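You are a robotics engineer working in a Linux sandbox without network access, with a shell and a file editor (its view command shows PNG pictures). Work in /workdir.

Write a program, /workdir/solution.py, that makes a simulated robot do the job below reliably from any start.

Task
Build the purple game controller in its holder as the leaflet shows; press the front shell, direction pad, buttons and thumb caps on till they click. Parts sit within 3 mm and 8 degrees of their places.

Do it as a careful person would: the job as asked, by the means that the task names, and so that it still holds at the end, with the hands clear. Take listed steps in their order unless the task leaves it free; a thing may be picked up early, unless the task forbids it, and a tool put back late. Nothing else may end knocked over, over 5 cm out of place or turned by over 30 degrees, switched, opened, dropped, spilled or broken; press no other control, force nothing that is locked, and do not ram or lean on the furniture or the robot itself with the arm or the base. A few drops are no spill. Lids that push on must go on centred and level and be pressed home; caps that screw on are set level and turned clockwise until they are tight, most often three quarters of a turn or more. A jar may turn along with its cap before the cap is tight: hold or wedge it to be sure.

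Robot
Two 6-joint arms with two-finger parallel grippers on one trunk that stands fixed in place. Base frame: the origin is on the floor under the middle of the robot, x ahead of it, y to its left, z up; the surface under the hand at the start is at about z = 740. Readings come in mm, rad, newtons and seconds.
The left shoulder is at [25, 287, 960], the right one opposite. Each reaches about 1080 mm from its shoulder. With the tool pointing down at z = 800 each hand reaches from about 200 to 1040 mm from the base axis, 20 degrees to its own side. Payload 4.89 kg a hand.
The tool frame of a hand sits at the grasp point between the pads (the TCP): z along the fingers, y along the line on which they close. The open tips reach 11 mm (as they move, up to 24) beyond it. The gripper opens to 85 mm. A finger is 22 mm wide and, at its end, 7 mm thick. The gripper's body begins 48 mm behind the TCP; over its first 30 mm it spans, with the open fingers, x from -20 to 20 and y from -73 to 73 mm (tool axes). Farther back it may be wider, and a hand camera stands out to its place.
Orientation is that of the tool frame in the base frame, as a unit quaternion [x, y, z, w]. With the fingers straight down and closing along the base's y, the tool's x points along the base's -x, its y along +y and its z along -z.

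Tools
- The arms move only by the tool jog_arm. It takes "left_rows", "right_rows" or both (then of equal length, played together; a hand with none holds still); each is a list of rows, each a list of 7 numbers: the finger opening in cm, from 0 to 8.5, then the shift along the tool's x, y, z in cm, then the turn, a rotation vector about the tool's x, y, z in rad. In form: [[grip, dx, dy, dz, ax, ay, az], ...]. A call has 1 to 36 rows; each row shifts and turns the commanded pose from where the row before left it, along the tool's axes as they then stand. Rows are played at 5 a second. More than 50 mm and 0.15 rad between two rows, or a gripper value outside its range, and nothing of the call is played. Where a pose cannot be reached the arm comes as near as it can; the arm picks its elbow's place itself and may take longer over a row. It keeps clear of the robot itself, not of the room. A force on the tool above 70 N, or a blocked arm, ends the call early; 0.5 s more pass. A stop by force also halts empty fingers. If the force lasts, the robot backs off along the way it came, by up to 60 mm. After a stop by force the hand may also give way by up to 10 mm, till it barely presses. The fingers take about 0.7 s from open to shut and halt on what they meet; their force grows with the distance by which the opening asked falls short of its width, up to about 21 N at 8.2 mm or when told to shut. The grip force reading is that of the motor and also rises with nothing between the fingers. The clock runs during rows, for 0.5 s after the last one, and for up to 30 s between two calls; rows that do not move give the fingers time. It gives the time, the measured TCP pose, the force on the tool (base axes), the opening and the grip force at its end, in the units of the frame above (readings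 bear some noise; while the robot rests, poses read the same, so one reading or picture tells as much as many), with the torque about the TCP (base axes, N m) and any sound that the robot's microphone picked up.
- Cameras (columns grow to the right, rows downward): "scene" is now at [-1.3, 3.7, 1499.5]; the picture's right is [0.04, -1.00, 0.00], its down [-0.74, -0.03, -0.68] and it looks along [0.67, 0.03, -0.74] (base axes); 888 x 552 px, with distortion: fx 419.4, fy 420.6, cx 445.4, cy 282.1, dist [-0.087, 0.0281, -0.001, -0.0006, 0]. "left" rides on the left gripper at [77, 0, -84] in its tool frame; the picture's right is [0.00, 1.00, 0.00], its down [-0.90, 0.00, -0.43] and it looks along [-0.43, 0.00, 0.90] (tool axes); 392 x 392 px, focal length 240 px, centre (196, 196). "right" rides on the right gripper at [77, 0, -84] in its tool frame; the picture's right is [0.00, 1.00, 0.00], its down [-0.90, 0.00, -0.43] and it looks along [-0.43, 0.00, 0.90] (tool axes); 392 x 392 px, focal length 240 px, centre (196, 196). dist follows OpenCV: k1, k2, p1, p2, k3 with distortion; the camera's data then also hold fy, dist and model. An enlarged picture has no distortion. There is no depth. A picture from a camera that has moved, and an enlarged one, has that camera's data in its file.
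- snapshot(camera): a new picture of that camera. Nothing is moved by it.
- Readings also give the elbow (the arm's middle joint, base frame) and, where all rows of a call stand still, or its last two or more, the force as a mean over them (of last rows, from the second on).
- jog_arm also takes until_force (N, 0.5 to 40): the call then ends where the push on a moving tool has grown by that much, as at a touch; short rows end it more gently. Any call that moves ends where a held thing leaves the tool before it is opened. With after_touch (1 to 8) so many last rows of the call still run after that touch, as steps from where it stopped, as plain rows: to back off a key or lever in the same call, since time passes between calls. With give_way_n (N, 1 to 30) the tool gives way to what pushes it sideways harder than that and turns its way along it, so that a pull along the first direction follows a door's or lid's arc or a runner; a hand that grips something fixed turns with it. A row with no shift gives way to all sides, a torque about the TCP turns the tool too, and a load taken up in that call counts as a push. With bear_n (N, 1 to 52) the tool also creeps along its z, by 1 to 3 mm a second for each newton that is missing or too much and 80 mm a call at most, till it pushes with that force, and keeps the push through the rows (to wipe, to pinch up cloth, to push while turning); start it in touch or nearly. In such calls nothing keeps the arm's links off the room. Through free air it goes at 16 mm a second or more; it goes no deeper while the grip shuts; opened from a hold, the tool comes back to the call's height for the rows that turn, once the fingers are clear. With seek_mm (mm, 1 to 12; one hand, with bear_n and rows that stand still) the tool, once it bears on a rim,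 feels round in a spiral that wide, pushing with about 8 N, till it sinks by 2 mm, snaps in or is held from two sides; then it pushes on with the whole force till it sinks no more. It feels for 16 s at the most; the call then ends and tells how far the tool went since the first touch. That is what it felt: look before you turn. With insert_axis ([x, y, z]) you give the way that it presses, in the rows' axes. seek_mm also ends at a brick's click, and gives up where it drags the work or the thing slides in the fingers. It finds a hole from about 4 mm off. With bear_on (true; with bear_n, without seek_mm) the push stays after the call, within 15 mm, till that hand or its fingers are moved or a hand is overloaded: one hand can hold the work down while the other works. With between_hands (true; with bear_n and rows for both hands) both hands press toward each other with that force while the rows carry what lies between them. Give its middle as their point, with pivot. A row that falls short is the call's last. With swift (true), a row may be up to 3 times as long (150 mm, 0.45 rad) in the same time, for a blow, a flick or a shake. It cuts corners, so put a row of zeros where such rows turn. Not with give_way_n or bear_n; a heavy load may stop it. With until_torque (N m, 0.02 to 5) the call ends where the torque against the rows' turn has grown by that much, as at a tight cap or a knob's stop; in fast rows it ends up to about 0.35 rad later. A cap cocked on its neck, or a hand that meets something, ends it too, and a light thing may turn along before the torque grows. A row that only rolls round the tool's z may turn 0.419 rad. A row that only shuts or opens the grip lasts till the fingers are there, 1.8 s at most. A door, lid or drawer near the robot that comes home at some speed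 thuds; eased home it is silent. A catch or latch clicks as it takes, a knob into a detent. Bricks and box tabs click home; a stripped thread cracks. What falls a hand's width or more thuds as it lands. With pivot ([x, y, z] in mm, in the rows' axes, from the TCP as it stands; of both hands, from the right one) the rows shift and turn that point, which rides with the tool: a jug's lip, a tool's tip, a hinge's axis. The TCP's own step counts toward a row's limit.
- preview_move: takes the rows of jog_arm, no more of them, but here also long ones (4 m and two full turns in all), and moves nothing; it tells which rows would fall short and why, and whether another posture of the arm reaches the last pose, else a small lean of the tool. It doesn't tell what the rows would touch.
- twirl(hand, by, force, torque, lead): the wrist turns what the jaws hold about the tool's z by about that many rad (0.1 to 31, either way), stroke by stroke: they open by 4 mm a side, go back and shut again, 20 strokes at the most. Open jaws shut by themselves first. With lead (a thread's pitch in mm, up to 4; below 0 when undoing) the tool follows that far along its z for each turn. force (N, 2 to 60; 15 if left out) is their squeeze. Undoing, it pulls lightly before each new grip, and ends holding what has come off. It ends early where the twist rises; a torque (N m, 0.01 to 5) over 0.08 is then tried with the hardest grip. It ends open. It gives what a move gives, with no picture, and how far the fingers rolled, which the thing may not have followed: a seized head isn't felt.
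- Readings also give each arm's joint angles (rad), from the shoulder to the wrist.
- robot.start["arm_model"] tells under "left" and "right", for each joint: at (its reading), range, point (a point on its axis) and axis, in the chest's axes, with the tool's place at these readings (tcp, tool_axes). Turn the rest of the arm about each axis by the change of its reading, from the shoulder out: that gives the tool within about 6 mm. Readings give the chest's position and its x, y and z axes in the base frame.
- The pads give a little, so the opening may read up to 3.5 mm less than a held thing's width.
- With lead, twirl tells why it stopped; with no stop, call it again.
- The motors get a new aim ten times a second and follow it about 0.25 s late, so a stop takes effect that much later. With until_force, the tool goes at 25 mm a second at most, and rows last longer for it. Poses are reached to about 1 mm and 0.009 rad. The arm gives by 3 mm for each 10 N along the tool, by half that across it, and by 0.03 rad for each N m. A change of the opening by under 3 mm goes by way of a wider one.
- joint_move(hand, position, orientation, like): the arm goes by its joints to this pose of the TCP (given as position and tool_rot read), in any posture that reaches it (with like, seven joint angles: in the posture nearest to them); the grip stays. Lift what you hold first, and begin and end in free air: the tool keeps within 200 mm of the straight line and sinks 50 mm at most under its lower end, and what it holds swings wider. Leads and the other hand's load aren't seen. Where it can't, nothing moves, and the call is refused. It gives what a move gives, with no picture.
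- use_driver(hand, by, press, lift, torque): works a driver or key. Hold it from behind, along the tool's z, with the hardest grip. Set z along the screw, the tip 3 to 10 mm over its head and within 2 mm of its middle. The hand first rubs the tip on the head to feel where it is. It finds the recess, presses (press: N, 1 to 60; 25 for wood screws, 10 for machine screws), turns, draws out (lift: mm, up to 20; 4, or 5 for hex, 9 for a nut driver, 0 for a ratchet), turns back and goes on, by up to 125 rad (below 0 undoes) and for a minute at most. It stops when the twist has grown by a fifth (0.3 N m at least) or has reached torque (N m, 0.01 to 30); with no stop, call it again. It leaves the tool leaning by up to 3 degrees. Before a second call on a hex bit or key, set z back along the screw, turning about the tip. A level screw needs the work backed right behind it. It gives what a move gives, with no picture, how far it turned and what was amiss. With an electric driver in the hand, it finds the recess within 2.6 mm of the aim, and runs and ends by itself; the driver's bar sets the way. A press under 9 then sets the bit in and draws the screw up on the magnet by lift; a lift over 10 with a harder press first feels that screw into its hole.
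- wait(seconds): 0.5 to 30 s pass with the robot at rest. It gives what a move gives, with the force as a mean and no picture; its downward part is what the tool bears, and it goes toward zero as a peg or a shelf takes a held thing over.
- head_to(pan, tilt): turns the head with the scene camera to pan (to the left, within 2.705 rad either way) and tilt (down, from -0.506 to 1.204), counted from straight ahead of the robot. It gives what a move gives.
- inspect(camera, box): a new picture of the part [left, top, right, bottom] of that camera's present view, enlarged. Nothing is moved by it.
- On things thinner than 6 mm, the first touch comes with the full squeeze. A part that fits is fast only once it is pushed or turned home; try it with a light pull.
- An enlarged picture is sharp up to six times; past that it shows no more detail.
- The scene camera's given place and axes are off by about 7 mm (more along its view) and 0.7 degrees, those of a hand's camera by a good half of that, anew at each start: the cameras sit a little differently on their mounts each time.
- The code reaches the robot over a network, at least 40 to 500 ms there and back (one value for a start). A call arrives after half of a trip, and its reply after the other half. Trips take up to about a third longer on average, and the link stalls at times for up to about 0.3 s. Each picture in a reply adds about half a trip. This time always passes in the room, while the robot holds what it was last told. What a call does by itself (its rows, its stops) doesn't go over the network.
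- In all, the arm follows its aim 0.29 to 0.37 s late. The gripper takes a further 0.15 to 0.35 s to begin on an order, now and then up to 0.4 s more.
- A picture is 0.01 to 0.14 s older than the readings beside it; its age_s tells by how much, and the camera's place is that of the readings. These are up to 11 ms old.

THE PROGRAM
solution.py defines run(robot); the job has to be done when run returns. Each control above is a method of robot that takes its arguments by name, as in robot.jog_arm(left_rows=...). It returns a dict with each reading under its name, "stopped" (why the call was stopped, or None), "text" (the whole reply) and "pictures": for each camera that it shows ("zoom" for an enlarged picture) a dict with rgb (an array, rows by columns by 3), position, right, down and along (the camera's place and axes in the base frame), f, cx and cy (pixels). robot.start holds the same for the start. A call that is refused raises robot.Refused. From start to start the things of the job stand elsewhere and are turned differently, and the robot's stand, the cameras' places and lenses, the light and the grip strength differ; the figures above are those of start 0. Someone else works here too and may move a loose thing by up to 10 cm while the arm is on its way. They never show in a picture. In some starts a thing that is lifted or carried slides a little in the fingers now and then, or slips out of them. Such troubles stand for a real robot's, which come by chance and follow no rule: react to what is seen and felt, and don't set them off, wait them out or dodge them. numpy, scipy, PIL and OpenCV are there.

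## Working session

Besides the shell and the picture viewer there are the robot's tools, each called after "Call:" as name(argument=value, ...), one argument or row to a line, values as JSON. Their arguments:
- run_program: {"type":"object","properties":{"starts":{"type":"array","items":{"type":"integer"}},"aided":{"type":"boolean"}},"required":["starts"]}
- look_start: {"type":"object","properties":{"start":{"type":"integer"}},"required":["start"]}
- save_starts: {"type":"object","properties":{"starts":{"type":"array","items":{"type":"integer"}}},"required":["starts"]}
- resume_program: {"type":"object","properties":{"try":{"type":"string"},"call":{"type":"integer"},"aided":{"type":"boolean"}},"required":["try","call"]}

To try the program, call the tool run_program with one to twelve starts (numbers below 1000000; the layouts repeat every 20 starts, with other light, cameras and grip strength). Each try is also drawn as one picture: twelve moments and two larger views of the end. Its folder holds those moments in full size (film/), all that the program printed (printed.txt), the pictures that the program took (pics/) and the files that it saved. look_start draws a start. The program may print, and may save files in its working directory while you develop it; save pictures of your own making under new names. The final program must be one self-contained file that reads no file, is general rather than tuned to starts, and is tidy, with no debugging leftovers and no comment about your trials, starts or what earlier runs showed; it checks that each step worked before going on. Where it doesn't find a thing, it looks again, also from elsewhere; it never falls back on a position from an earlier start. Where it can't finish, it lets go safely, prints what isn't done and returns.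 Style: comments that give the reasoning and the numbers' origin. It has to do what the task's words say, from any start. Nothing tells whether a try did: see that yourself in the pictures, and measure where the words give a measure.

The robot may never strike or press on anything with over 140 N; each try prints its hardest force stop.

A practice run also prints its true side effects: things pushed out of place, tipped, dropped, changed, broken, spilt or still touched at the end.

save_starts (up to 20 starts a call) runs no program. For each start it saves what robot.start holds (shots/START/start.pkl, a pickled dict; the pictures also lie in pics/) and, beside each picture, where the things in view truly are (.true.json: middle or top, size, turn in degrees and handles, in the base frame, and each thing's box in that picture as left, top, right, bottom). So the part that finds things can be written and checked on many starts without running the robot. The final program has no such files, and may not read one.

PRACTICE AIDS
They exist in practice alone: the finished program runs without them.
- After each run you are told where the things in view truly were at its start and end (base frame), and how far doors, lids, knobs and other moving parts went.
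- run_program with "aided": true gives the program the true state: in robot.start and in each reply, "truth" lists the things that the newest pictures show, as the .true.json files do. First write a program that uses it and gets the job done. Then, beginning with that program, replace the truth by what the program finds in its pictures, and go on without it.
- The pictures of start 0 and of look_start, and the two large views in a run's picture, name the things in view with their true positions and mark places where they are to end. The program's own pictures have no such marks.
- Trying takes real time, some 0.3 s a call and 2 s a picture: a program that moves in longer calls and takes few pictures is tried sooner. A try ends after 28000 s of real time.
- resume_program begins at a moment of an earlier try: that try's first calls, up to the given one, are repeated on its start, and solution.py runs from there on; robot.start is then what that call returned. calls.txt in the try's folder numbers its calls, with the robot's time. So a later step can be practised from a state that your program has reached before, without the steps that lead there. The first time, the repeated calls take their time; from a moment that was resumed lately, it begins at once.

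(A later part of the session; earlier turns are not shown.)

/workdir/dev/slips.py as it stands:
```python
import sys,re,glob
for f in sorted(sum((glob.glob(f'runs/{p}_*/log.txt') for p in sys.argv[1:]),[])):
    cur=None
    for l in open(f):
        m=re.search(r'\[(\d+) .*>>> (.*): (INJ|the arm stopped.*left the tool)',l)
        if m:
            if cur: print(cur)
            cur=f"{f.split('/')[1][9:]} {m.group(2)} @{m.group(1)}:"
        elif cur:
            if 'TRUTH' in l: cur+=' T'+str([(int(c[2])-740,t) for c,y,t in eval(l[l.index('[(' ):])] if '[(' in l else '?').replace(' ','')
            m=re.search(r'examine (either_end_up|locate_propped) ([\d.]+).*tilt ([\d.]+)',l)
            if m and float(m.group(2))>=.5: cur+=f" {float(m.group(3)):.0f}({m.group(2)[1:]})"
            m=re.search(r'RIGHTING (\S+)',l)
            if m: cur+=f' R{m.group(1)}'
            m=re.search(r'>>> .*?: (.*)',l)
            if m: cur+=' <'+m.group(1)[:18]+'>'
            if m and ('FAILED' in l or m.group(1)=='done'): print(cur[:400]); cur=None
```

Call:
run_program(
  starts=[59,65,70,63,68,73,78,69],
  aided=true,
)

```text
start 59: the program ran to its end; ended at 1037 s after 595 calls; force stops 0; side effects: arc leaflet was pushed out of place; picture: runs/024_start59/film.png
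truly, at the start (base frame, mm): rumble motor middle [636.0, -20.0, 752.0], turned -115.0 degrees; rumble motor middle [729.0, 340.0, 752.0], turned -12.0 degrees; battery pack middle [556.0, 349.0, 744.0], turned -87.0 degrees; stick board middle [523.0, 68.0, 750.0], turned 84.0 degrees; purple front shell middle [739.0, -146.0, 748.0], turned 112.0 degrees; white thumb cap middle [769.0, 269.0, 749.0], turned -93.0 degrees; white thumb cap middle [807.0, 227.0, 749.0], turned -59.0 degrees; direction pad middle [534.0, 214.0, 747.0], turned -98.0 degrees; orange face button middle [612.0, 293.0, 747.0], turned -97.0 degrees; teal face button middle [589.0, 35.0, 747.0], turned -117.0 degrees; pink face button middle [711.0, 228.0, 747.0], turned 116.0 degrees; yellow face button middle [559.0, -35.0, 747.0], turned 150.0 degrees; white face button middle [562.0, 171.0, 747.0], turned -109.0 degrees; dust washer middle [631.0, 455.0, 761.0], turned -90.0 degrees; shaft cover middle [695.0, 455.0, 764.0], turned -90.0 degrees; board rest middle [619.0, -100.0, 747.0], turned -90.0 degrees
truly, at the end (base frame, mm): rumble motor middle [668.0, 36.0, 762.0], turned -90.0 degrees; battery pack middle [714.0, 101.0, 752.0], turned -90.0 degrees; stick board middle [715.0, 101.0, 769.0], turned -90.0 degrees; purple front shell middle [697.0, 101.0, 771.0], turned -90.0 degrees; white thumb cap middle [704.0, 78.0, 782.0], turned -108.0 degrees; white thumb cap middle [704.0, 124.0, 782.0], turned -17.0 degrees; direction pad middle [721.0, 150.0, 776.0], turned 180.0 degrees; orange face button middle [733.0, 52.0, 776.0], turned -164.0 degrees; teal face button middle [721.0, 39.0, 776.0], turned 165.0 degrees; pink face button middle [708.0, 52.0, 776.0], turned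 45.0 degrees; yellow face button middle [721.0, 64.0, 776.0], turned 150.0 degrees; white face button middle [727.0, 101.0, 776.0], turned 163.0 degrees; dust washer middle [631.0, 455.0, 761.0], turned -90.0 degrees; shaft cover middle [695.0, 455.0, 764.0], turned -90.0 degrees; peg stand middle [695.0, 455.0, 751.0], turned -90.0 degrees; arcade stick case middle [695.0, 640.0, 783.0], turned -90.0 degrees
finding the holder: done
left motor: done
right motor: INJECTED slip at row 8/16
right motor: it does not sit in the fingers as it should
right motor: done
battery: INJECTED slip at row 14/15
battery: done
board: done
front shell: the arm stopped in row 6 (right hand): the held thing left the tool; the commanded pose is now the measured one
front shell: done
direction pad: done
white button: INJECTED slip at row 11/13
white button: done
yellow button: done
pink button: done
teal button: done
orange button: done
left thumb cap: INJECTED slip at row 4/9
left thumb cap: the arm stopped in row 15 (left hand): the held thing left the tool; the commanded pose is now the measured one
left thumb cap: done
right thumb cap: done
making sure that nothing has come off: done
taking the hands away: done

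start 65: the program ran to its end; ended at 1170 s after 707 calls; force stops 0; side effects: none; picture: runs/024_start65/film.png
truly, at the start (base frame, mm): rumble motor middle [696.0, 321.0, 752.0], turned 116.0 degrees; rumble motor middle [833.0, -26.0, 752.0], turned 66.0 degrees; battery pack middle [818.0, 121.0, 744.0], turned -134.0 degrees; stick board middle [551.0, -138.0, 750.0], turned -98.0 degrees; purple front shell middle [768.0, -136.0, 748.0], turned -12.0 degrees; white thumb cap middle [700.0, 197.0, 749.0], turned -71.0 degrees; white thumb cap middle [728.0, 256.0, 749.0], turned -84.0 degrees; direction pad middle [634.0, 184.0, 747.0], turned -95.0 degrees; orange face button middle [560.0, 175.0, 747.0], turned -126.0 degrees; teal face button middle [554.0, 31.0, 747.0], turned -101.0 degrees; pink face button middle [561.0, 114.0, 747.0], turned -71.0 degrees; yellow face button middle [624.0, -64.0, 747.0], turned -106.0 degrees; white face button middle [602.0, 5.0, 747.0], turned -82.0 degrees; board rest middle [619.0, -150.0, 747.0], turned -90.0 degrees; purple back shell middle [698.0, 50.0, 755.0], turned -90.0 degrees; dust washer middle [631.0, 405.0, 761.0], turned -90.0 degrees
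truly, at the end (base frame, mm): rumble motor middle [666.0, -15.0, 762.0], turned -93.0 degrees; rumble motor middle [666.0, 115.0, 762.0], turned -90.0 degrees; battery pack middle [713.0, 50.0, 752.0], turned -90.0 degrees; stick board middle [713.0, 50.0, 769.0], turned -90.0 degrees; purple front shell middle [696.0, 50.0, 771.0], turned -90.0 degrees; white thumb cap middle [702.0, 73.0, 782.0], turned -75.0 degrees; white thumb cap middle [702.0, 27.0, 782.0], turned -76.0 degrees; direction pad middle [720.0, 99.0, 776.0], turned -180.0 degrees; orange face button middle [731.0, 1.0, 776.0], turned -132.0 degrees; teal face button middle [719.0, -11.0, 776.0], turned 104.0 degrees; pink face button middle [706.0, 1.0, 776.0], turned -77.0 degrees; yellow face button middle [719.0, 14.0, 776.0], turned -125.0 degrees; white face button middle [725.0, 50.0, 776.0], turned 17.0 degrees; dust washer middle [631.0, 405.0, 761.0], turned -90.0 degrees; arcade stick case middle [695.0, 590.0, 783.0], turned -90.0 degrees; shaft cover middle [695.0, 405.0, 764.0], turned -90.0 degrees
finding the holder: done
left motor: INJECTED slip at row 8/21
left motor: done
right motor: done
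battery: INJECTED slip at row 6/9
battery: done
board: done
front shell: INJECTED slip at row 2/13
front shell: done
direction pad: done
white button: INJECTED slip at row 1/9
white button: it has not clicked
white button: done
yellow button: INJECTED slip at row 6/9
yellow button: done
pink button: done
teal button: INJECTED slip at row 7/10
teal button: done
orange button: done
left thumb cap: done
right thumb cap: INJECTED slip at row 2/13
right thumb cap: done
making sure that nothing has come off: done
taking the hands away: done

start 70: the program ran to its end; ended at 1080 s after 595 calls; force stops 0; side effects: none; picture: runs/024_start70/film.png
truly, at the start (base frame, mm): rumble motor middle [481.0, 148.0, 752.0], turned -98.0 degrees; rumble motor middle [624.0, 194.0, 752.0], turned 74.0 degrees; battery pack middle [433.0, -105.0, 744.0], turned -61.0 degrees; stick board middle [533.0, -327.0, 750.0], turned -5.0 degrees; purple front shell middle [711.0, -245.0, 748.0], turned 131.0 degrees; white thumb cap middle [508.0, -18.0, 749.0], turned -99.0 degrees; white thumb cap middle [686.0, 164.0, 749.0], turned -73.0 degrees; direction pad middle [500.0, 52.0, 747.0], turned -55.0 degrees; orange face button middle [551.0, 129.0, 747.0], turned -58.0 degrees; teal face button middle [555.0, -87.0, 747.0], turned -93.0 degrees; pink face button middle [545.0, 77.0, 747.0], turned -114.0 degrees; yellow face button middle [530.0, -167.0, 747.0], turned -117.0 degrees; white face button middle [602.0, 81.0, 747.0], turned -58.0 degrees; shaft cover middle [645.0, 305.0, 764.0], turned -90.0 degrees; dust washer middle [581.0, 305.0, 761.0], turned -90.0 degrees; ball top middle [709.0, 305.0, 764.0], turned -90.0 degrees
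truly, at the end (base frame, mm): rumble motor middle [617.0, 16.0, 762.0], turned -86.0 degrees; rumble motor middle [616.0, -114.0, 762.0], turned -90.0 degrees; stick board middle [663.0, -49.0, 769.0], turned -90.0 degrees; purple front shell middle [646.0, -49.0, 771.0], turned -90.0 degrees; white thumb cap middle [652.0, -72.0, 782.0], turned -101.0 degrees; white thumb cap middle [652.0, -26.0, 782.0], turned -75.0 degrees; direction pad middle [669.0, 0.0, 776.0], turned -89.0 degrees; orange face button middle [682.0, -98.0, 776.0], turned 105.0 degrees; teal face button middle [669.0, -111.0, 776.0], turned -96.0 degrees; pink face button middle [657.0, -98.0, 776.0], turned 136.0 degrees; yellow face button middle [669.0, -86.0, 776.0], turned -113.0 degrees; white face button middle [675.0, -49.0, 776.0], turned -73.0 degrees; arcade stick case middle [645.0, 490.0, 783.0], turned -90.0 degrees; dust washer middle [581.0, 305.0, 761.0], turned -90.0 degrees; shaft cover middle [645.0, 305.0, 764.0], turned -90.0 degrees; board rest middle [569.0, -250.0, 747.0], turned -90.0 degrees
finding the holder: done
left motor: INJECTED slip at row 6/11
left motor: done
right motor: done
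battery: the arm stopped in row 9 (left hand): the held thing left the tool; the commanded pose is now the measured one
battery: done
board: done
front shell: it does not sit in the fingers as it should
front shell: done
direction pad: done
white button: INJECTED slip at row 3/9
white button: done
yellow button: done
pink button: done
teal button: done
orange button: INJECTED slip at row 6/17
orange button: the arm stopped in row 14 (left hand): the held thing left the tool; the commanded pose is now the measured one
orange button: done
left thumb cap: done
right thumb cap: done
making sure that nothing has come off: done
taking the hands away: done

start 63: the program ran to its end; ended at 1252 s after 652 calls; force stops 0; side effects: none; picture: runs/024_start63/film.png
truly, at the start (base frame, mm): rumble motor middle [468.0, 101.0, 752.0], turned 130.0 degrees; rumble motor middle [396.0, 201.0, 752.0], turned 81.0 degrees; battery pack middle [775.0, 3.0, 744.0], turned -67.0 degrees; stick board middle [553.0, -132.0, 758.0], turned 15.0 degrees; purple front shell middle [746.0, -188.0, 748.0], turned -86.0 degrees; white thumb cap middle [721.0, 186.0, 749.0], turned -67.0 degrees; white thumb cap middle [674.0, 205.0, 749.0], turned -68.0 degrees; direction pad middle [548.0, 184.0, 747.0], turned -97.0 degrees; orange face button middle [531.0, 264.0, 747.0], turned -57.0 degrees; teal face button middle [499.0, 52.0, 747.0], turned -68.0 degrees; pink face button middle [599.0, 188.0, 747.0], turned -66.0 degrees; yellow face button middle [488.0, 3.0, 747.0], turned 63.0 degrees; white face button middle [638.0, 185.0, 747.0], turned -62.0 degrees; dust washer middle [581.0, 405.0, 761.0], turned -90.0 degrees; shaft cover middle [645.0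, 405.0, 764.0], turned -90.0 degrees; peg stand middle [645.0, 405.0, 751.0], turned -90.0 degrees
truly, at the end (base frame, mm): rumble motor middle [617.0, -15.0, 762.0], turned -91.0 degrees; rumble motor middle [617.0, 115.0, 762.0], turned -87.0 degrees; battery pack middle [664.0, 50.0, 752.0], turned -90.0 degrees; stick board middle [665.0, 50.0, 769.0], turned -90.0 degrees; purple front shell middle [646.0, 50.0, 771.0], turned -90.0 degrees; white thumb cap middle [653.0, 73.0, 782.0], turned -50.0 degrees; white thumb cap middle [653.0, 27.0, 782.0], turned -98.0 degrees; direction pad middle [670.0, 99.0, 776.0], turned 180.0 degrees; orange face button middle [682.0, 1.0, 776.0], turned 14.0 degrees; teal face button middle [670.0, -12.0, 776.0], turned -76.0 degrees; pink face button middle [657.0, 1.0, 776.0], turned 75.0 degrees; yellow face button middle [670.0, 13.0, 776.0], turned -16.0 degrees; white face button middle [676.0, 50.0, 776.0], turned -88.0 degrees; dust washer middle [581.0, 405.0, 761.0], turned -90.0 degrees; arcade stick case middle [645.0, 590.0, 783.0], turned -90.0 degrees; shaft cover middle [645.0, 405.0, 764.0], turned -90.0 degrees
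finding the holder: done
left motor: INJECTED slip at row 4/24
left motor: done
right motor: INJECTED slip at row 12/21
right motor: done
battery: done
board: done
front shell: done
direction pad: done
white button: INJECTED slip at row 2/9
white button: done
yellow button: done
pink button: INJECTED slip at row 5/11
pink button: done
teal button: INJECTED slip at row 12/14
teal button: done
orange button: done
left thumb cap: done
right thumb cap: done
making sure that nothing has come off: done
taking the hands away: done

start 68: the program ran to its end; ended at 799 s after 520 calls; force stops 0; side effects: none; picture: runs/024_start68/film.png
truly, at the start (base frame, mm): rumble motor middle [821.0, 75.0, 752.0], turned -21.0 degrees; rumble motor middle [536.0, -129.0, 752.0], turned -30.0 degrees; battery pack middle [826.0, -196.0, 744.0], turned 24.0 degrees; stick board middle [539.0, -232.0, 758.0], turned 66.0 degrees; purple front shell middle [766.0, -337.0, 748.0], turned 82.0 degrees; white thumb cap middle [799.0, -30.0, 749.0], turned -57.0 degrees; white thumb cap middle [681.0, 61.0, 749.0], turned -53.0 degrees; direction pad middle [604.0, 34.0, 747.0], turned -51.0 degrees; orange face button middle [692.0, 106.0, 747.0], turned -125.0 degrees; teal face button middle [642.0, -221.0, 747.0], turned -99.0 degrees; pink face button middle [566.0, -14.0, 747.0], turned -108.0 degrees; white face button middle [720.0, 43.0, 747.0], turned -62.0 degrees; dust washer middle [631.0, 255.0, 761.0], turned -90.0 degrees; shaft cover middle [695.0, 255.0, 764.0], turned -90.0 degrees; peg stand middle [695.0, 255.0, 751.0], turned -90.0 degrees; ball top middle [759.0, 255.0, 764.0], turned -90.0 degrees
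truly, at the end (base frame, mm): rumble motor middle [667.0, -35.0, 762.0], turned -91.0 degrees; rumble motor middle [667.0, -165.0, 762.0], turned -91.0 degrees; battery pack middle [714.0, -101.0, 752.0], turned -90.0 degrees; stick board middle [715.0, -100.0, 769.0], turned -90.0 degrees; purple front shell middle [696.0, -100.0, 771.0], turned -90.0 degrees; white thumb cap middle [703.0, -123.0, 782.0], turned -73.0 degrees; white thumb cap middle [703.0, -77.0, 782.0], turned -164.0 degrees; direction pad middle [720.0, -51.0, 776.0], turned 0.0 degrees; orange face button middle [732.0, -149.0, 776.0], turned -106.0 degrees; teal face button middle [720.0, -162.0, 776.0], turned -177.0 degrees; pink face button middle [707.0, -149.0, 776.0], turned -76.0 degrees; yellow face button middle [720.0, -137.0, 776.0], turned 171.0 degrees; white face button middle [726.0, -100.0, 776.0], turned -14.0 degrees; board rest middle [553.0, -305.0, 747.0], turned -109.0 degrees; arcade stick case middle [695.0, 440.0, 783.0], turned -90.0 degrees; dust washer middle [631.0, 255.0, 761.0], turned -90.0 degrees
finding the holder: done
left motor: done
right motor: done
battery: done
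board: INJECTED slip at row 12/23
board: done
front shell: done
direction pad: INJECTED slip at row 5/9
direction pad: done
white button: done
yellow button: done
pink button: INJECTED slip at row 6/11
pink button: done
teal button: done
orange button: INJECTED slip at row 9/14
orange button: done
left thumb cap: INJECTED slip at row 7/9
left thumb cap: done
right thumb cap: done
making sure that nothing has come off: done
taking the hands away: done

start 73: the program ran to its end; ended at 877 s after 489 calls; force stops 0; side effects: none; picture: runs/024_start73/film.png
truly, at the start (base frame, mm): rumble motor middle [605.0, 301.0, 752.0], turned 1.0 degrees; rumble motor middle [521.0, 106.0, 752.0], turned 131.0 degrees; battery pack middle [528.0, -33.0, 744.0], turned 124.0 degrees; stick board middle [525.0, -34.0, 759.0], turned 180.0 degrees; purple front shell middle [745.0, -124.0, 748.0], turned -170.0 degrees; white thumb cap middle [693.0, 188.0, 749.0], turned -111.0 degrees; white thumb cap middle [746.0, 276.0, 749.0], turned -62.0 degrees; direction pad middle [581.0, 197.0, 747.0], turned 107.0 degrees; orange face button middle [528.0, 236.0, 747.0], turned -108.0 degrees; teal face button middle [554.0, 61.0, 747.0], turned 14.0 degrees; pink face button middle [654.0, 172.0, 747.0], turned 123.0 degrees; yellow face button middle [632.0, -80.0, 747.0], turned -85.0 degrees; white face button middle [587.0, 74.0, 747.0], turned -65.0 degrees; dust washer middle [631.0, 405.0, 761.0], turned -90.0 degrees; board rest middle [619.0, -150.0, 747.0], turned -90.0 degrees; shaft cover middle [695.0, 405.0, 764.0], turned -90.0 degrees
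truly, at the end (base frame, mm): rumble motor middle [666.0, -15.0, 762.0], turned -92.0 degrees; rumble motor middle [667.0, 114.0, 762.0], turned -89.0 degrees; stick board middle [714.0, 50.0, 769.0], turned -90.0 degrees; purple front shell middle [696.0, 50.0, 771.0], turned -90.0 degrees; white thumb cap middle [702.0, 27.0, 782.0], turned -93.0 degrees; white thumb cap middle [702.0, 73.0, 782.0], turned -64.0 degrees; direction pad middle [719.0, 99.0, 776.0], turned 90.0 degrees; orange face button middle [732.0, 1.0, 776.0], turned -104.0 degrees; teal face button middle [719.0, -12.0, 776.0], turned 16.0 degrees; pink face button middle [707.0, 1.0, 776.0], turned 74.0 degrees; yellow face button middle [719.0, 13.0, 776.0], turned 10.0 degrees; white face button middle [725.0, 50.0, 776.0], turned -97.0 degrees; dust washer middle [631.0, 405.0, 761.0], turned -90.0 degrees; arcade stick case middle [695.0, 590.0, 783.0], turned -90.0 degrees; shaft cover middle [695.0, 405.0, 764.0], turned -90.0 degrees; peg stand middle [695.0, 405.0, 751.0], turned -90.0 degrees
finding the holder: done
left motor: done
right motor: done
battery: done
board: INJECTED slip at row 8/14
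board: done
front shell: INJECTED slip at row 2/13
front shell: done
direction pad: INJECTED slip at row 4/10
direction pad: done
white button: done
yellow button: done
pink button: done
teal button: done
orange button: done
left thumb cap: done
right thumb cap: INJECTED slip at row 1/10
right thumb cap: done
making sure that nothing has come off: done
taking the hands away: done

start 78: the program ran to its end; ended at 1029 s after 655 calls; force stops 0; side effects: none; picture: runs/024_start78/film.png
truly, at the start (base frame, mm): rumble motor middle [892.0, 210.0, 752.0], turned 6.0 degrees; rumble motor middle [869.0, 330.0, 752.0], turned 156.0 degrees; battery pack middle [875.0, 36.0, 744.0], turned 4.0 degrees; stick board middle [682.0, -136.0, 764.0], turned -44.0 degrees; purple front shell middle [847.0, -114.0, 748.0], turned -93.0 degrees; white thumb cap middle [818.0, 245.0, 749.0], turned -80.0 degrees; white thumb cap middle [705.0, 278.0, 749.0], turned -61.0 degrees; direction pad middle [583.0, 120.0, 747.0], turned -123.0 degrees; orange face button middle [547.0, 187.0, 747.0], turned -88.0 degrees; teal face button middle [681.0, -31.0, 747.0], turned -91.0 degrees; pink face button middle [655.0, 163.0, 747.0], turned -109.0 degrees; yellow face button middle [605.0, 61.0, 747.0], turned -120.0 degrees; white face button middle [657.0, 199.0, 747.0], turned -116.0 degrees; board rest middle [663.0, -101.0, 747.0], turned -60.0 degrees; dust washer middle [681.0, 455.0, 761.0], turned -90.0 degrees; shaft cover middle [745.0, 455.0, 764.0], turned -90.0 degrees
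truly, at the end (base frame, mm): rumble motor middle [720.0, 166.0, 762.0], turned -98.0 degrees; rumble motor middle [715.0, 36.0, 762.0], turned -91.0 degrees; stick board middle [764.0, 98.0, 769.0], turned -92.0 degrees; purple front shell middle [747.0, 100.0, 771.0], turned -92.0 degrees; white thumb cap middle [754.0, 122.0, 782.0], turned -80.0 degrees; white thumb cap middle [752.0, 76.0, 782.0], turned -65.0 degrees; direction pad middle [772.0, 148.0, 776.0], turned 178.0 degrees; orange face button middle [781.0, 49.0, 776.0], turned -107.0 degrees; teal face button middle [768.0, 37.0, 776.0], turned 117.0 degrees; pink face button middle [756.0, 50.0, 776.0], turned -98.0 degrees; yellow face button middle [769.0, 62.0, 776.0], turned -123.0 degrees; white face button middle [776.0, 99.0, 776.0], turned -78.0 degrees; dust washer middle [681.0, 455.0, 761.0], turned -90.0 degrees; shaft cover middle [745.0, 455.0, 764.0], turned -90.0 degrees; peg stand middle [745.0, 455.0, 751.0], turned -90.0 degrees; seam brush middle [705.0, -710.0, 753.0], turned 0.0 degrees
finding the holder: done
left motor: done
right motor: done
battery: INJECTED slip at row 13/15
battery: done
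board: INJECTED slip at row 5/14
board: done
front shell: INJECTED slip at row 4/13
front shell: done
direction pad: the fingers stand at 15.6 mm, not at its 28.0 mm
direction pad: INJECTED slip at row 10/14
direction pad: the hand met something on its way
direction pad: the hand met something on its way
direction pad: the hand met something on its way
direction pad: the hand met something on its way
direction pad: the hand met something on its way
direction pad: the hand met something on its way
direction pad: the hand met something on its way
direction pad: the hand met something on its way
direction pad: the hand met something on its way
direction pad: done
white button: done
yellow button: done
pink button: done
teal button: done
orange button: INJECTED slip at row 7/14
orange button: done
left thumb cap: done
right thumb cap: INJECTED slip at row 7/12
right thumb cap: done
making sure that nothing has come off: done
taking the hands away: done

start 69: the program ran to its end; ended at 1133 s after 640 calls; force stops 0; side effects: none; picture: runs/024_start69/film.png
truly, at the start (base frame, mm): rumble motor middle [756.0, 182.0, 752.0], turned -117.0 degrees; rumble motor middle [422.0, 173.0, 752.0], turned 74.0 degrees; battery pack middle [817.0, 264.0, 744.0], turned -130.0 degrees; stick board middle [485.0, -273.0, 750.0], turned 32.0 degrees; purple front shell middle [730.0, -171.0, 748.0], turned -109.0 degrees; white thumb cap middle [688.0, 199.0, 749.0], turned -97.0 degrees; white thumb cap middle [671.0, 262.0, 749.0], turned -75.0 degrees; direction pad middle [532.0, 141.0, 747.0], turned -95.0 degrees; orange face button middle [567.0, 262.0, 747.0], turned -100.0 degrees; teal face button middle [511.0, 42.0, 747.0], turned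 59.0 degrees; pink face button middle [512.0, 84.0, 747.0], turned -87.0 degrees; yellow face button middle [501.0, -40.0, 747.0], turned -64.0 degrees; white face button middle [546.0, 47.0, 747.0], turned -85.0 degrees; shaft cover middle [645.0, 405.0, 764.0], turned -90.0 degrees; ball top middle [709.0, 405.0, 764.0], turned -90.0 degrees; dust washer middle [581.0, 405.0, 761.0], turned -90.0 degrees
truly, at the end (base frame, mm): rumble motor middle [617.0, -15.0, 762.0], turned -92.0 degrees; battery pack middle [665.0, 49.0, 752.0], turned -91.0 degrees; stick board middle [665.0, 49.0, 769.0], turned -90.0 degrees; purple front shell middle [647.0, 50.0, 771.0], turned -90.0 degrees; white thumb cap middle [654.0, 72.0, 782.0], turned 163.0 degrees; white thumb cap middle [653.0, 26.0, 782.0], turned -76.0 degrees; direction pad middle [671.0, 99.0, 776.0], turned -90.0 degrees; orange face button middle [683.0, 1.0, 776.0], turned -106.0 degrees; teal face button middle [670.0, -12.0, 776.0], turned 57.0 degrees; pink face button middle [658.0, 1.0, 776.0], turned -46.0 degrees; yellow face button middle [670.0, 13.0, 776.0], turned 166.0 degrees; white face button middle [677.0, 50.0, 776.0], turned -80.0 degrees; dust washer middle [581.0, 405.0, 761.0], turned -90.0 degrees; arcade stick case middle [645.0, 590.0, 783.0], turned -90.0 degrees; shaft cover middle [645.0, 405.0, 764.0], turned -90.0 degrees; peg stand middle [645.0, 405.0, 751.0], turned -90.0 degrees
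finding the holder: done
left motor: INJECTED slip at row 5/23
left motor: done
right motor: done
battery: done
board: done
front shell: INJECTED slip at row 9/13
front shell: done
direction pad: done
white button: done
yellow button: INJECTED slip at row 8/11
yellow button: done
pink button: done
teal button: done
orange button: INJECTED slip at row 5/15
orange button: done
left thumb cap: INJECTED slip at row 8/9
left thumb cap: done
right thumb cap: INJECTED slip at row 3/13
right thumb cap: done
making sure that nothing has come off: done
taking the hands away: done
```

```bash
cd /workdir && cp -r src tmp/src_v2b; python3 dev/slips.py 024 | cut -c1-170; grep -E "examine either|plan .*RIGHT|release|TRUTH|TEXT|examine locate_prop|HEARD thud" runs/024_start59/log.txt | cut -c1-130 | head -50
```

```text
59 right motor @68: T[(22,0),(11,90)] 90(.74) R0 91(.78) R-33 0(.87) <it does not sit in> 0(.83) <done>
59 battery @170: T[(17,9)] 9(.76) <done>
59 front shell @241: T[(8,0)] 1(.92) <done>
59 white button @318: T[(46,0)] 1(.87) <done>
59 left thumb cap @474: T[(9,0),(9,90)] 90(.79) R0
59 left thumb cap @499: T[(9,0),(9,90)] 90(.84) R47 1(.86) <done>
63 left motor @62: T[(12,0),(11,90)] 90(.76) R0 90(.75) R47 0(.82) <done>
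63 right motor @147: T[(11,90),(22,0)] 90(.79) R0 90(.74) R47 0(.84) <done>
63 white button @318: T[(6,90)] 92(.91) R0 92(.87) R47 0(.87) <done>
63 pink button @427: T[(6,90)] 91(.91) R0 90(.87) R-33 1(.84) <done>
63 teal button @512: T[(6,90)] 92(.83) R-33 1(.80) <done>
65 left motor @62: T[(12,0),(11,90)] 90(.80) R47 0(.85) <done>
65 battery @155: T[(4,0)] 0(.79) <done>
65 front shell @223: T[(8,0)] 1(.95) <done>
65 white button @306: T[(7,180)] 180(.88) R0 <it has not clicked> 179(.83) R47 89(.93) R47 1(.88) <done>
65 yellow button @433: T[(45,90)] 90(.88) R47 1(.84) <done>
65 teal button @526: T[(6,90)] 87(.86) R0 90(.88) R-33 180(.89) <done>
65 right thumb cap @662: T[(42,0),(9,0)] 0(.85) <done>
68 board @109: T[(10,0)] 0(.94) <done>
68 direction pad @178: T[(7,0)] 0(.84) <done>
68 pink button @281: T[(12,0)] 1(.87) <done>
68 orange button @358: T[(50,0)] 0(.93) <done>
68 left thumb cap @411: T[(9,0),(9,180)] 180(.82) R47 89(.68) R47 0(.89) <done>
69 left motor @48: T[(12,0),(12,0)] 0(.86) <done>
69 front shell @161: T[(27,22)] 22(.94) <done>
69 yellow button @262: T[(6,90)] 90(.93) R0 91(.95) R-33 0(.84) <done>
69 orange button @397: T[(6,90)] 89(.89) R0 90(.94) R-33 0(.95) <done>
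69 left thumb cap @482: T[(43,44),(9,0)] 44(.84) R0 90(.87) R0 90(.91) R-33 0(.75) <done>
69 right thumb cap @594: T[(42,0),(9,0)] 0(.89) <done>
70 left motor @48: T[(11,90),(12,0)] 90(.80) R0 90(.77) R47 0(.85) <done>
70 battery @177: T[(4,0)] 0(.79) <done>
70 white button @310: T[(7,0)] 0(.93) <done>
70 orange button @455: T[(6,90)] 89(.85) R0
70 orange button @480: T[(6,90)] 91(.91) R47 0(.94) <done>
73 board @146: T[(13,5)] 5(.91) <done>
73 front shell @191: T[(8,0)] 1(.97) <done>
73 direction pad @241: T[(7,0)] 0(.88) <done>
73 right thumb cap @444: T[(9,0),(42,0)] 0(.82) <done>
78 battery @87: T[(17,0)] 0(.74) <done>
78 board @140: T[(17,8)] 8(.92) <done>
78 front shell @186: T[(19,9)] 8(.96) <done>
78 direction pad @259: T[(12,0)] 0(.82) <the hand met somet> 0(.84) <the hand met somet> 0(.84) <the hand met somet> 0(.85) <the hand met somet> 1(.83) <the hand met some
78 orange button @513: T[(6,90)] 90(.93) R-33 0(.92) <done>
78 right thumb cap @609: T[(42,0),(49,0)] 0(.82) <done>
[54 90.2] release [667.55 165.01 753.3 ] yaw -90.0 tilt 0.0 [ 0.5  0.6 -1.1]
[83 120.8] TRUTH survey [([667.0, 165.0, 762.0], -90.0, 0), ([731.0, 367.0, 751.0], 11.0, 90)]
[89 144.7] examine either_end_up 0.74 [733.83 354.64 750.99] yaw 23.5 tilt 89.6
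[89 144.7] plan right motor left yaw 11 room [4.39] RIGHTING 0 w 24.7
[97 165.6] release [458.47 147.33 750.82] yaw 12.2 tilt 89.3 [ 0.2 -0.4  0. ]
[105 181.6] examine either_end_up 0.78 [452.72 147.36 751.39] yaw -18.0 tilt 90.8
[105 181.6] plan right motor left yaw 90 room [8.87] RIGHTING -33 w 22.0
[113 206.9] release [457.73 159.24 742.16] yaw -107.7 tilt 10.6 [1.2 0.3 0. ]
[121 223.9] examine either_end_up 0.87 [460.22 158.02 740.45] yaw -106.9 tilt 0.2
[133 248.6] release [460.23 160.19 743.05] yaw -89.7 tilt 0.0 [-0.1  0.3  0.1]
[141 265.1] examine either_end_up 0.83 [460.94 159.93 740.36] yaw -88.9 tilt 0.1
[156 290.5] release [667.75  34.56 752.54] yaw -90.1 tilt 0.0 [-0.7 -0.3 -0.5]
[183 321.1] TRUTH survey [([709.0, 109.0, 757.0], -94.0, 9)]
[189 349.8] examine either_end_up 0.76 [709.8  109.5  751.94] yaw -94.0 tilt 8.6
[208 378.9] release [714.11 100.08 748.28] yaw -89.7 tilt 0.0 [-0.5  0.7  1.1]
[229 417.8] release [715.36 100.2  759.19] yaw -90.1 tilt 0.0 [0.  0.1 0.6]
[256 451.4] TRUTH survey [([738.0, -146.0, 748.0], 112.0, 0)]
[260 469.2] examine locate_propped 0.92 [ 738.64 -145.5   739.27] yaw 112.4 tilt 0.9
[273 496.1] release [697.13 100.39 763.76] yaw -90.0 tilt 0.0 [-0.3  1.   1. ]
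[299 541.9] release [721.52 148.91 773.12] yaw -90.3 tilt 0.0 [ 0.4  0.6 -0.2]
[331 583.4] TRUTH survey [([712.0, 106.0, 786.0], 172.0, 0)]
[341 614.1] examine either_end_up 0.87 [712.34 106.08 779.15] yaw -0.0 tilt 0.6
[355 634.1] release [727.03  99.89 774.84] yaw -0.0 tilt 0.0 [ 1.2 -0.1  0. ]
[380 673.5] release [720.8   63.82 774.9 ] yaw 0.1 tilt 0.0 [-0.2  0.4 -0.6]
[405 717.5] release [708.65  51.26 774.89] yaw -75.1 tilt 0.0 [-0.5  0.3  0.2]
[430 757.8] release [721.27  39.12 774.89] yaw -75.3 tilt 0.0 [0.2 0.5 0.7]
[455 798.5] release [733.89  51.67 774.89] yaw -75.3 tilt 0.0 [-0.8 -0.7  0.7]
[487 837.4] TRUTH survey [([769.0, 269.0, 749.0], -93.0, 0), ([776.0, 130.0, 749.0], 178.0, 90)]
[493 857.1] examine either_end_up 0.79 [775.92 120.53 749.37] yaw 177.6 tilt 89.7
[493 857.1] plan left thumb cap left yaw -2 room [-11.] RIGHTING 0 w 19.1
[514 881.6] TRUTH survey [([769.0, 269.0, 749.0], -93.0, 0), ([589.0, 57.0, 749.0], 179.0, 90)]
[520 899.9] examine either_end_up 0.84 [588.8   47.41 749.57] yaw 178.7 tilt 90.0
[520 899.9] plan left thumb cap left yaw -91 room [3.] RIGHTING 47 w 20.2
[528 923.2] release [561.85 159.57 742.04] yaw -89.8 tilt 10.0 [0.1 0.1 1.2]
[536 939.7] examine either_end_up 0.86 [561.68 160.44 739.99] yaw -0.0 tilt 0.7
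[551 962.5] release [704.01 123.57 775.28] yaw -0.1 tilt 0.0 [-0.4  1.5 -0.3]
[568 991.8] examine either_end_up 0.83 [769.43 268.94 740.16] yaw 0.0 tilt 0.5
[583 1015.3] release [703.96  77.52 775.34] yaw 0.1 tilt 0.0 [0.3 0.7 0.3]
```

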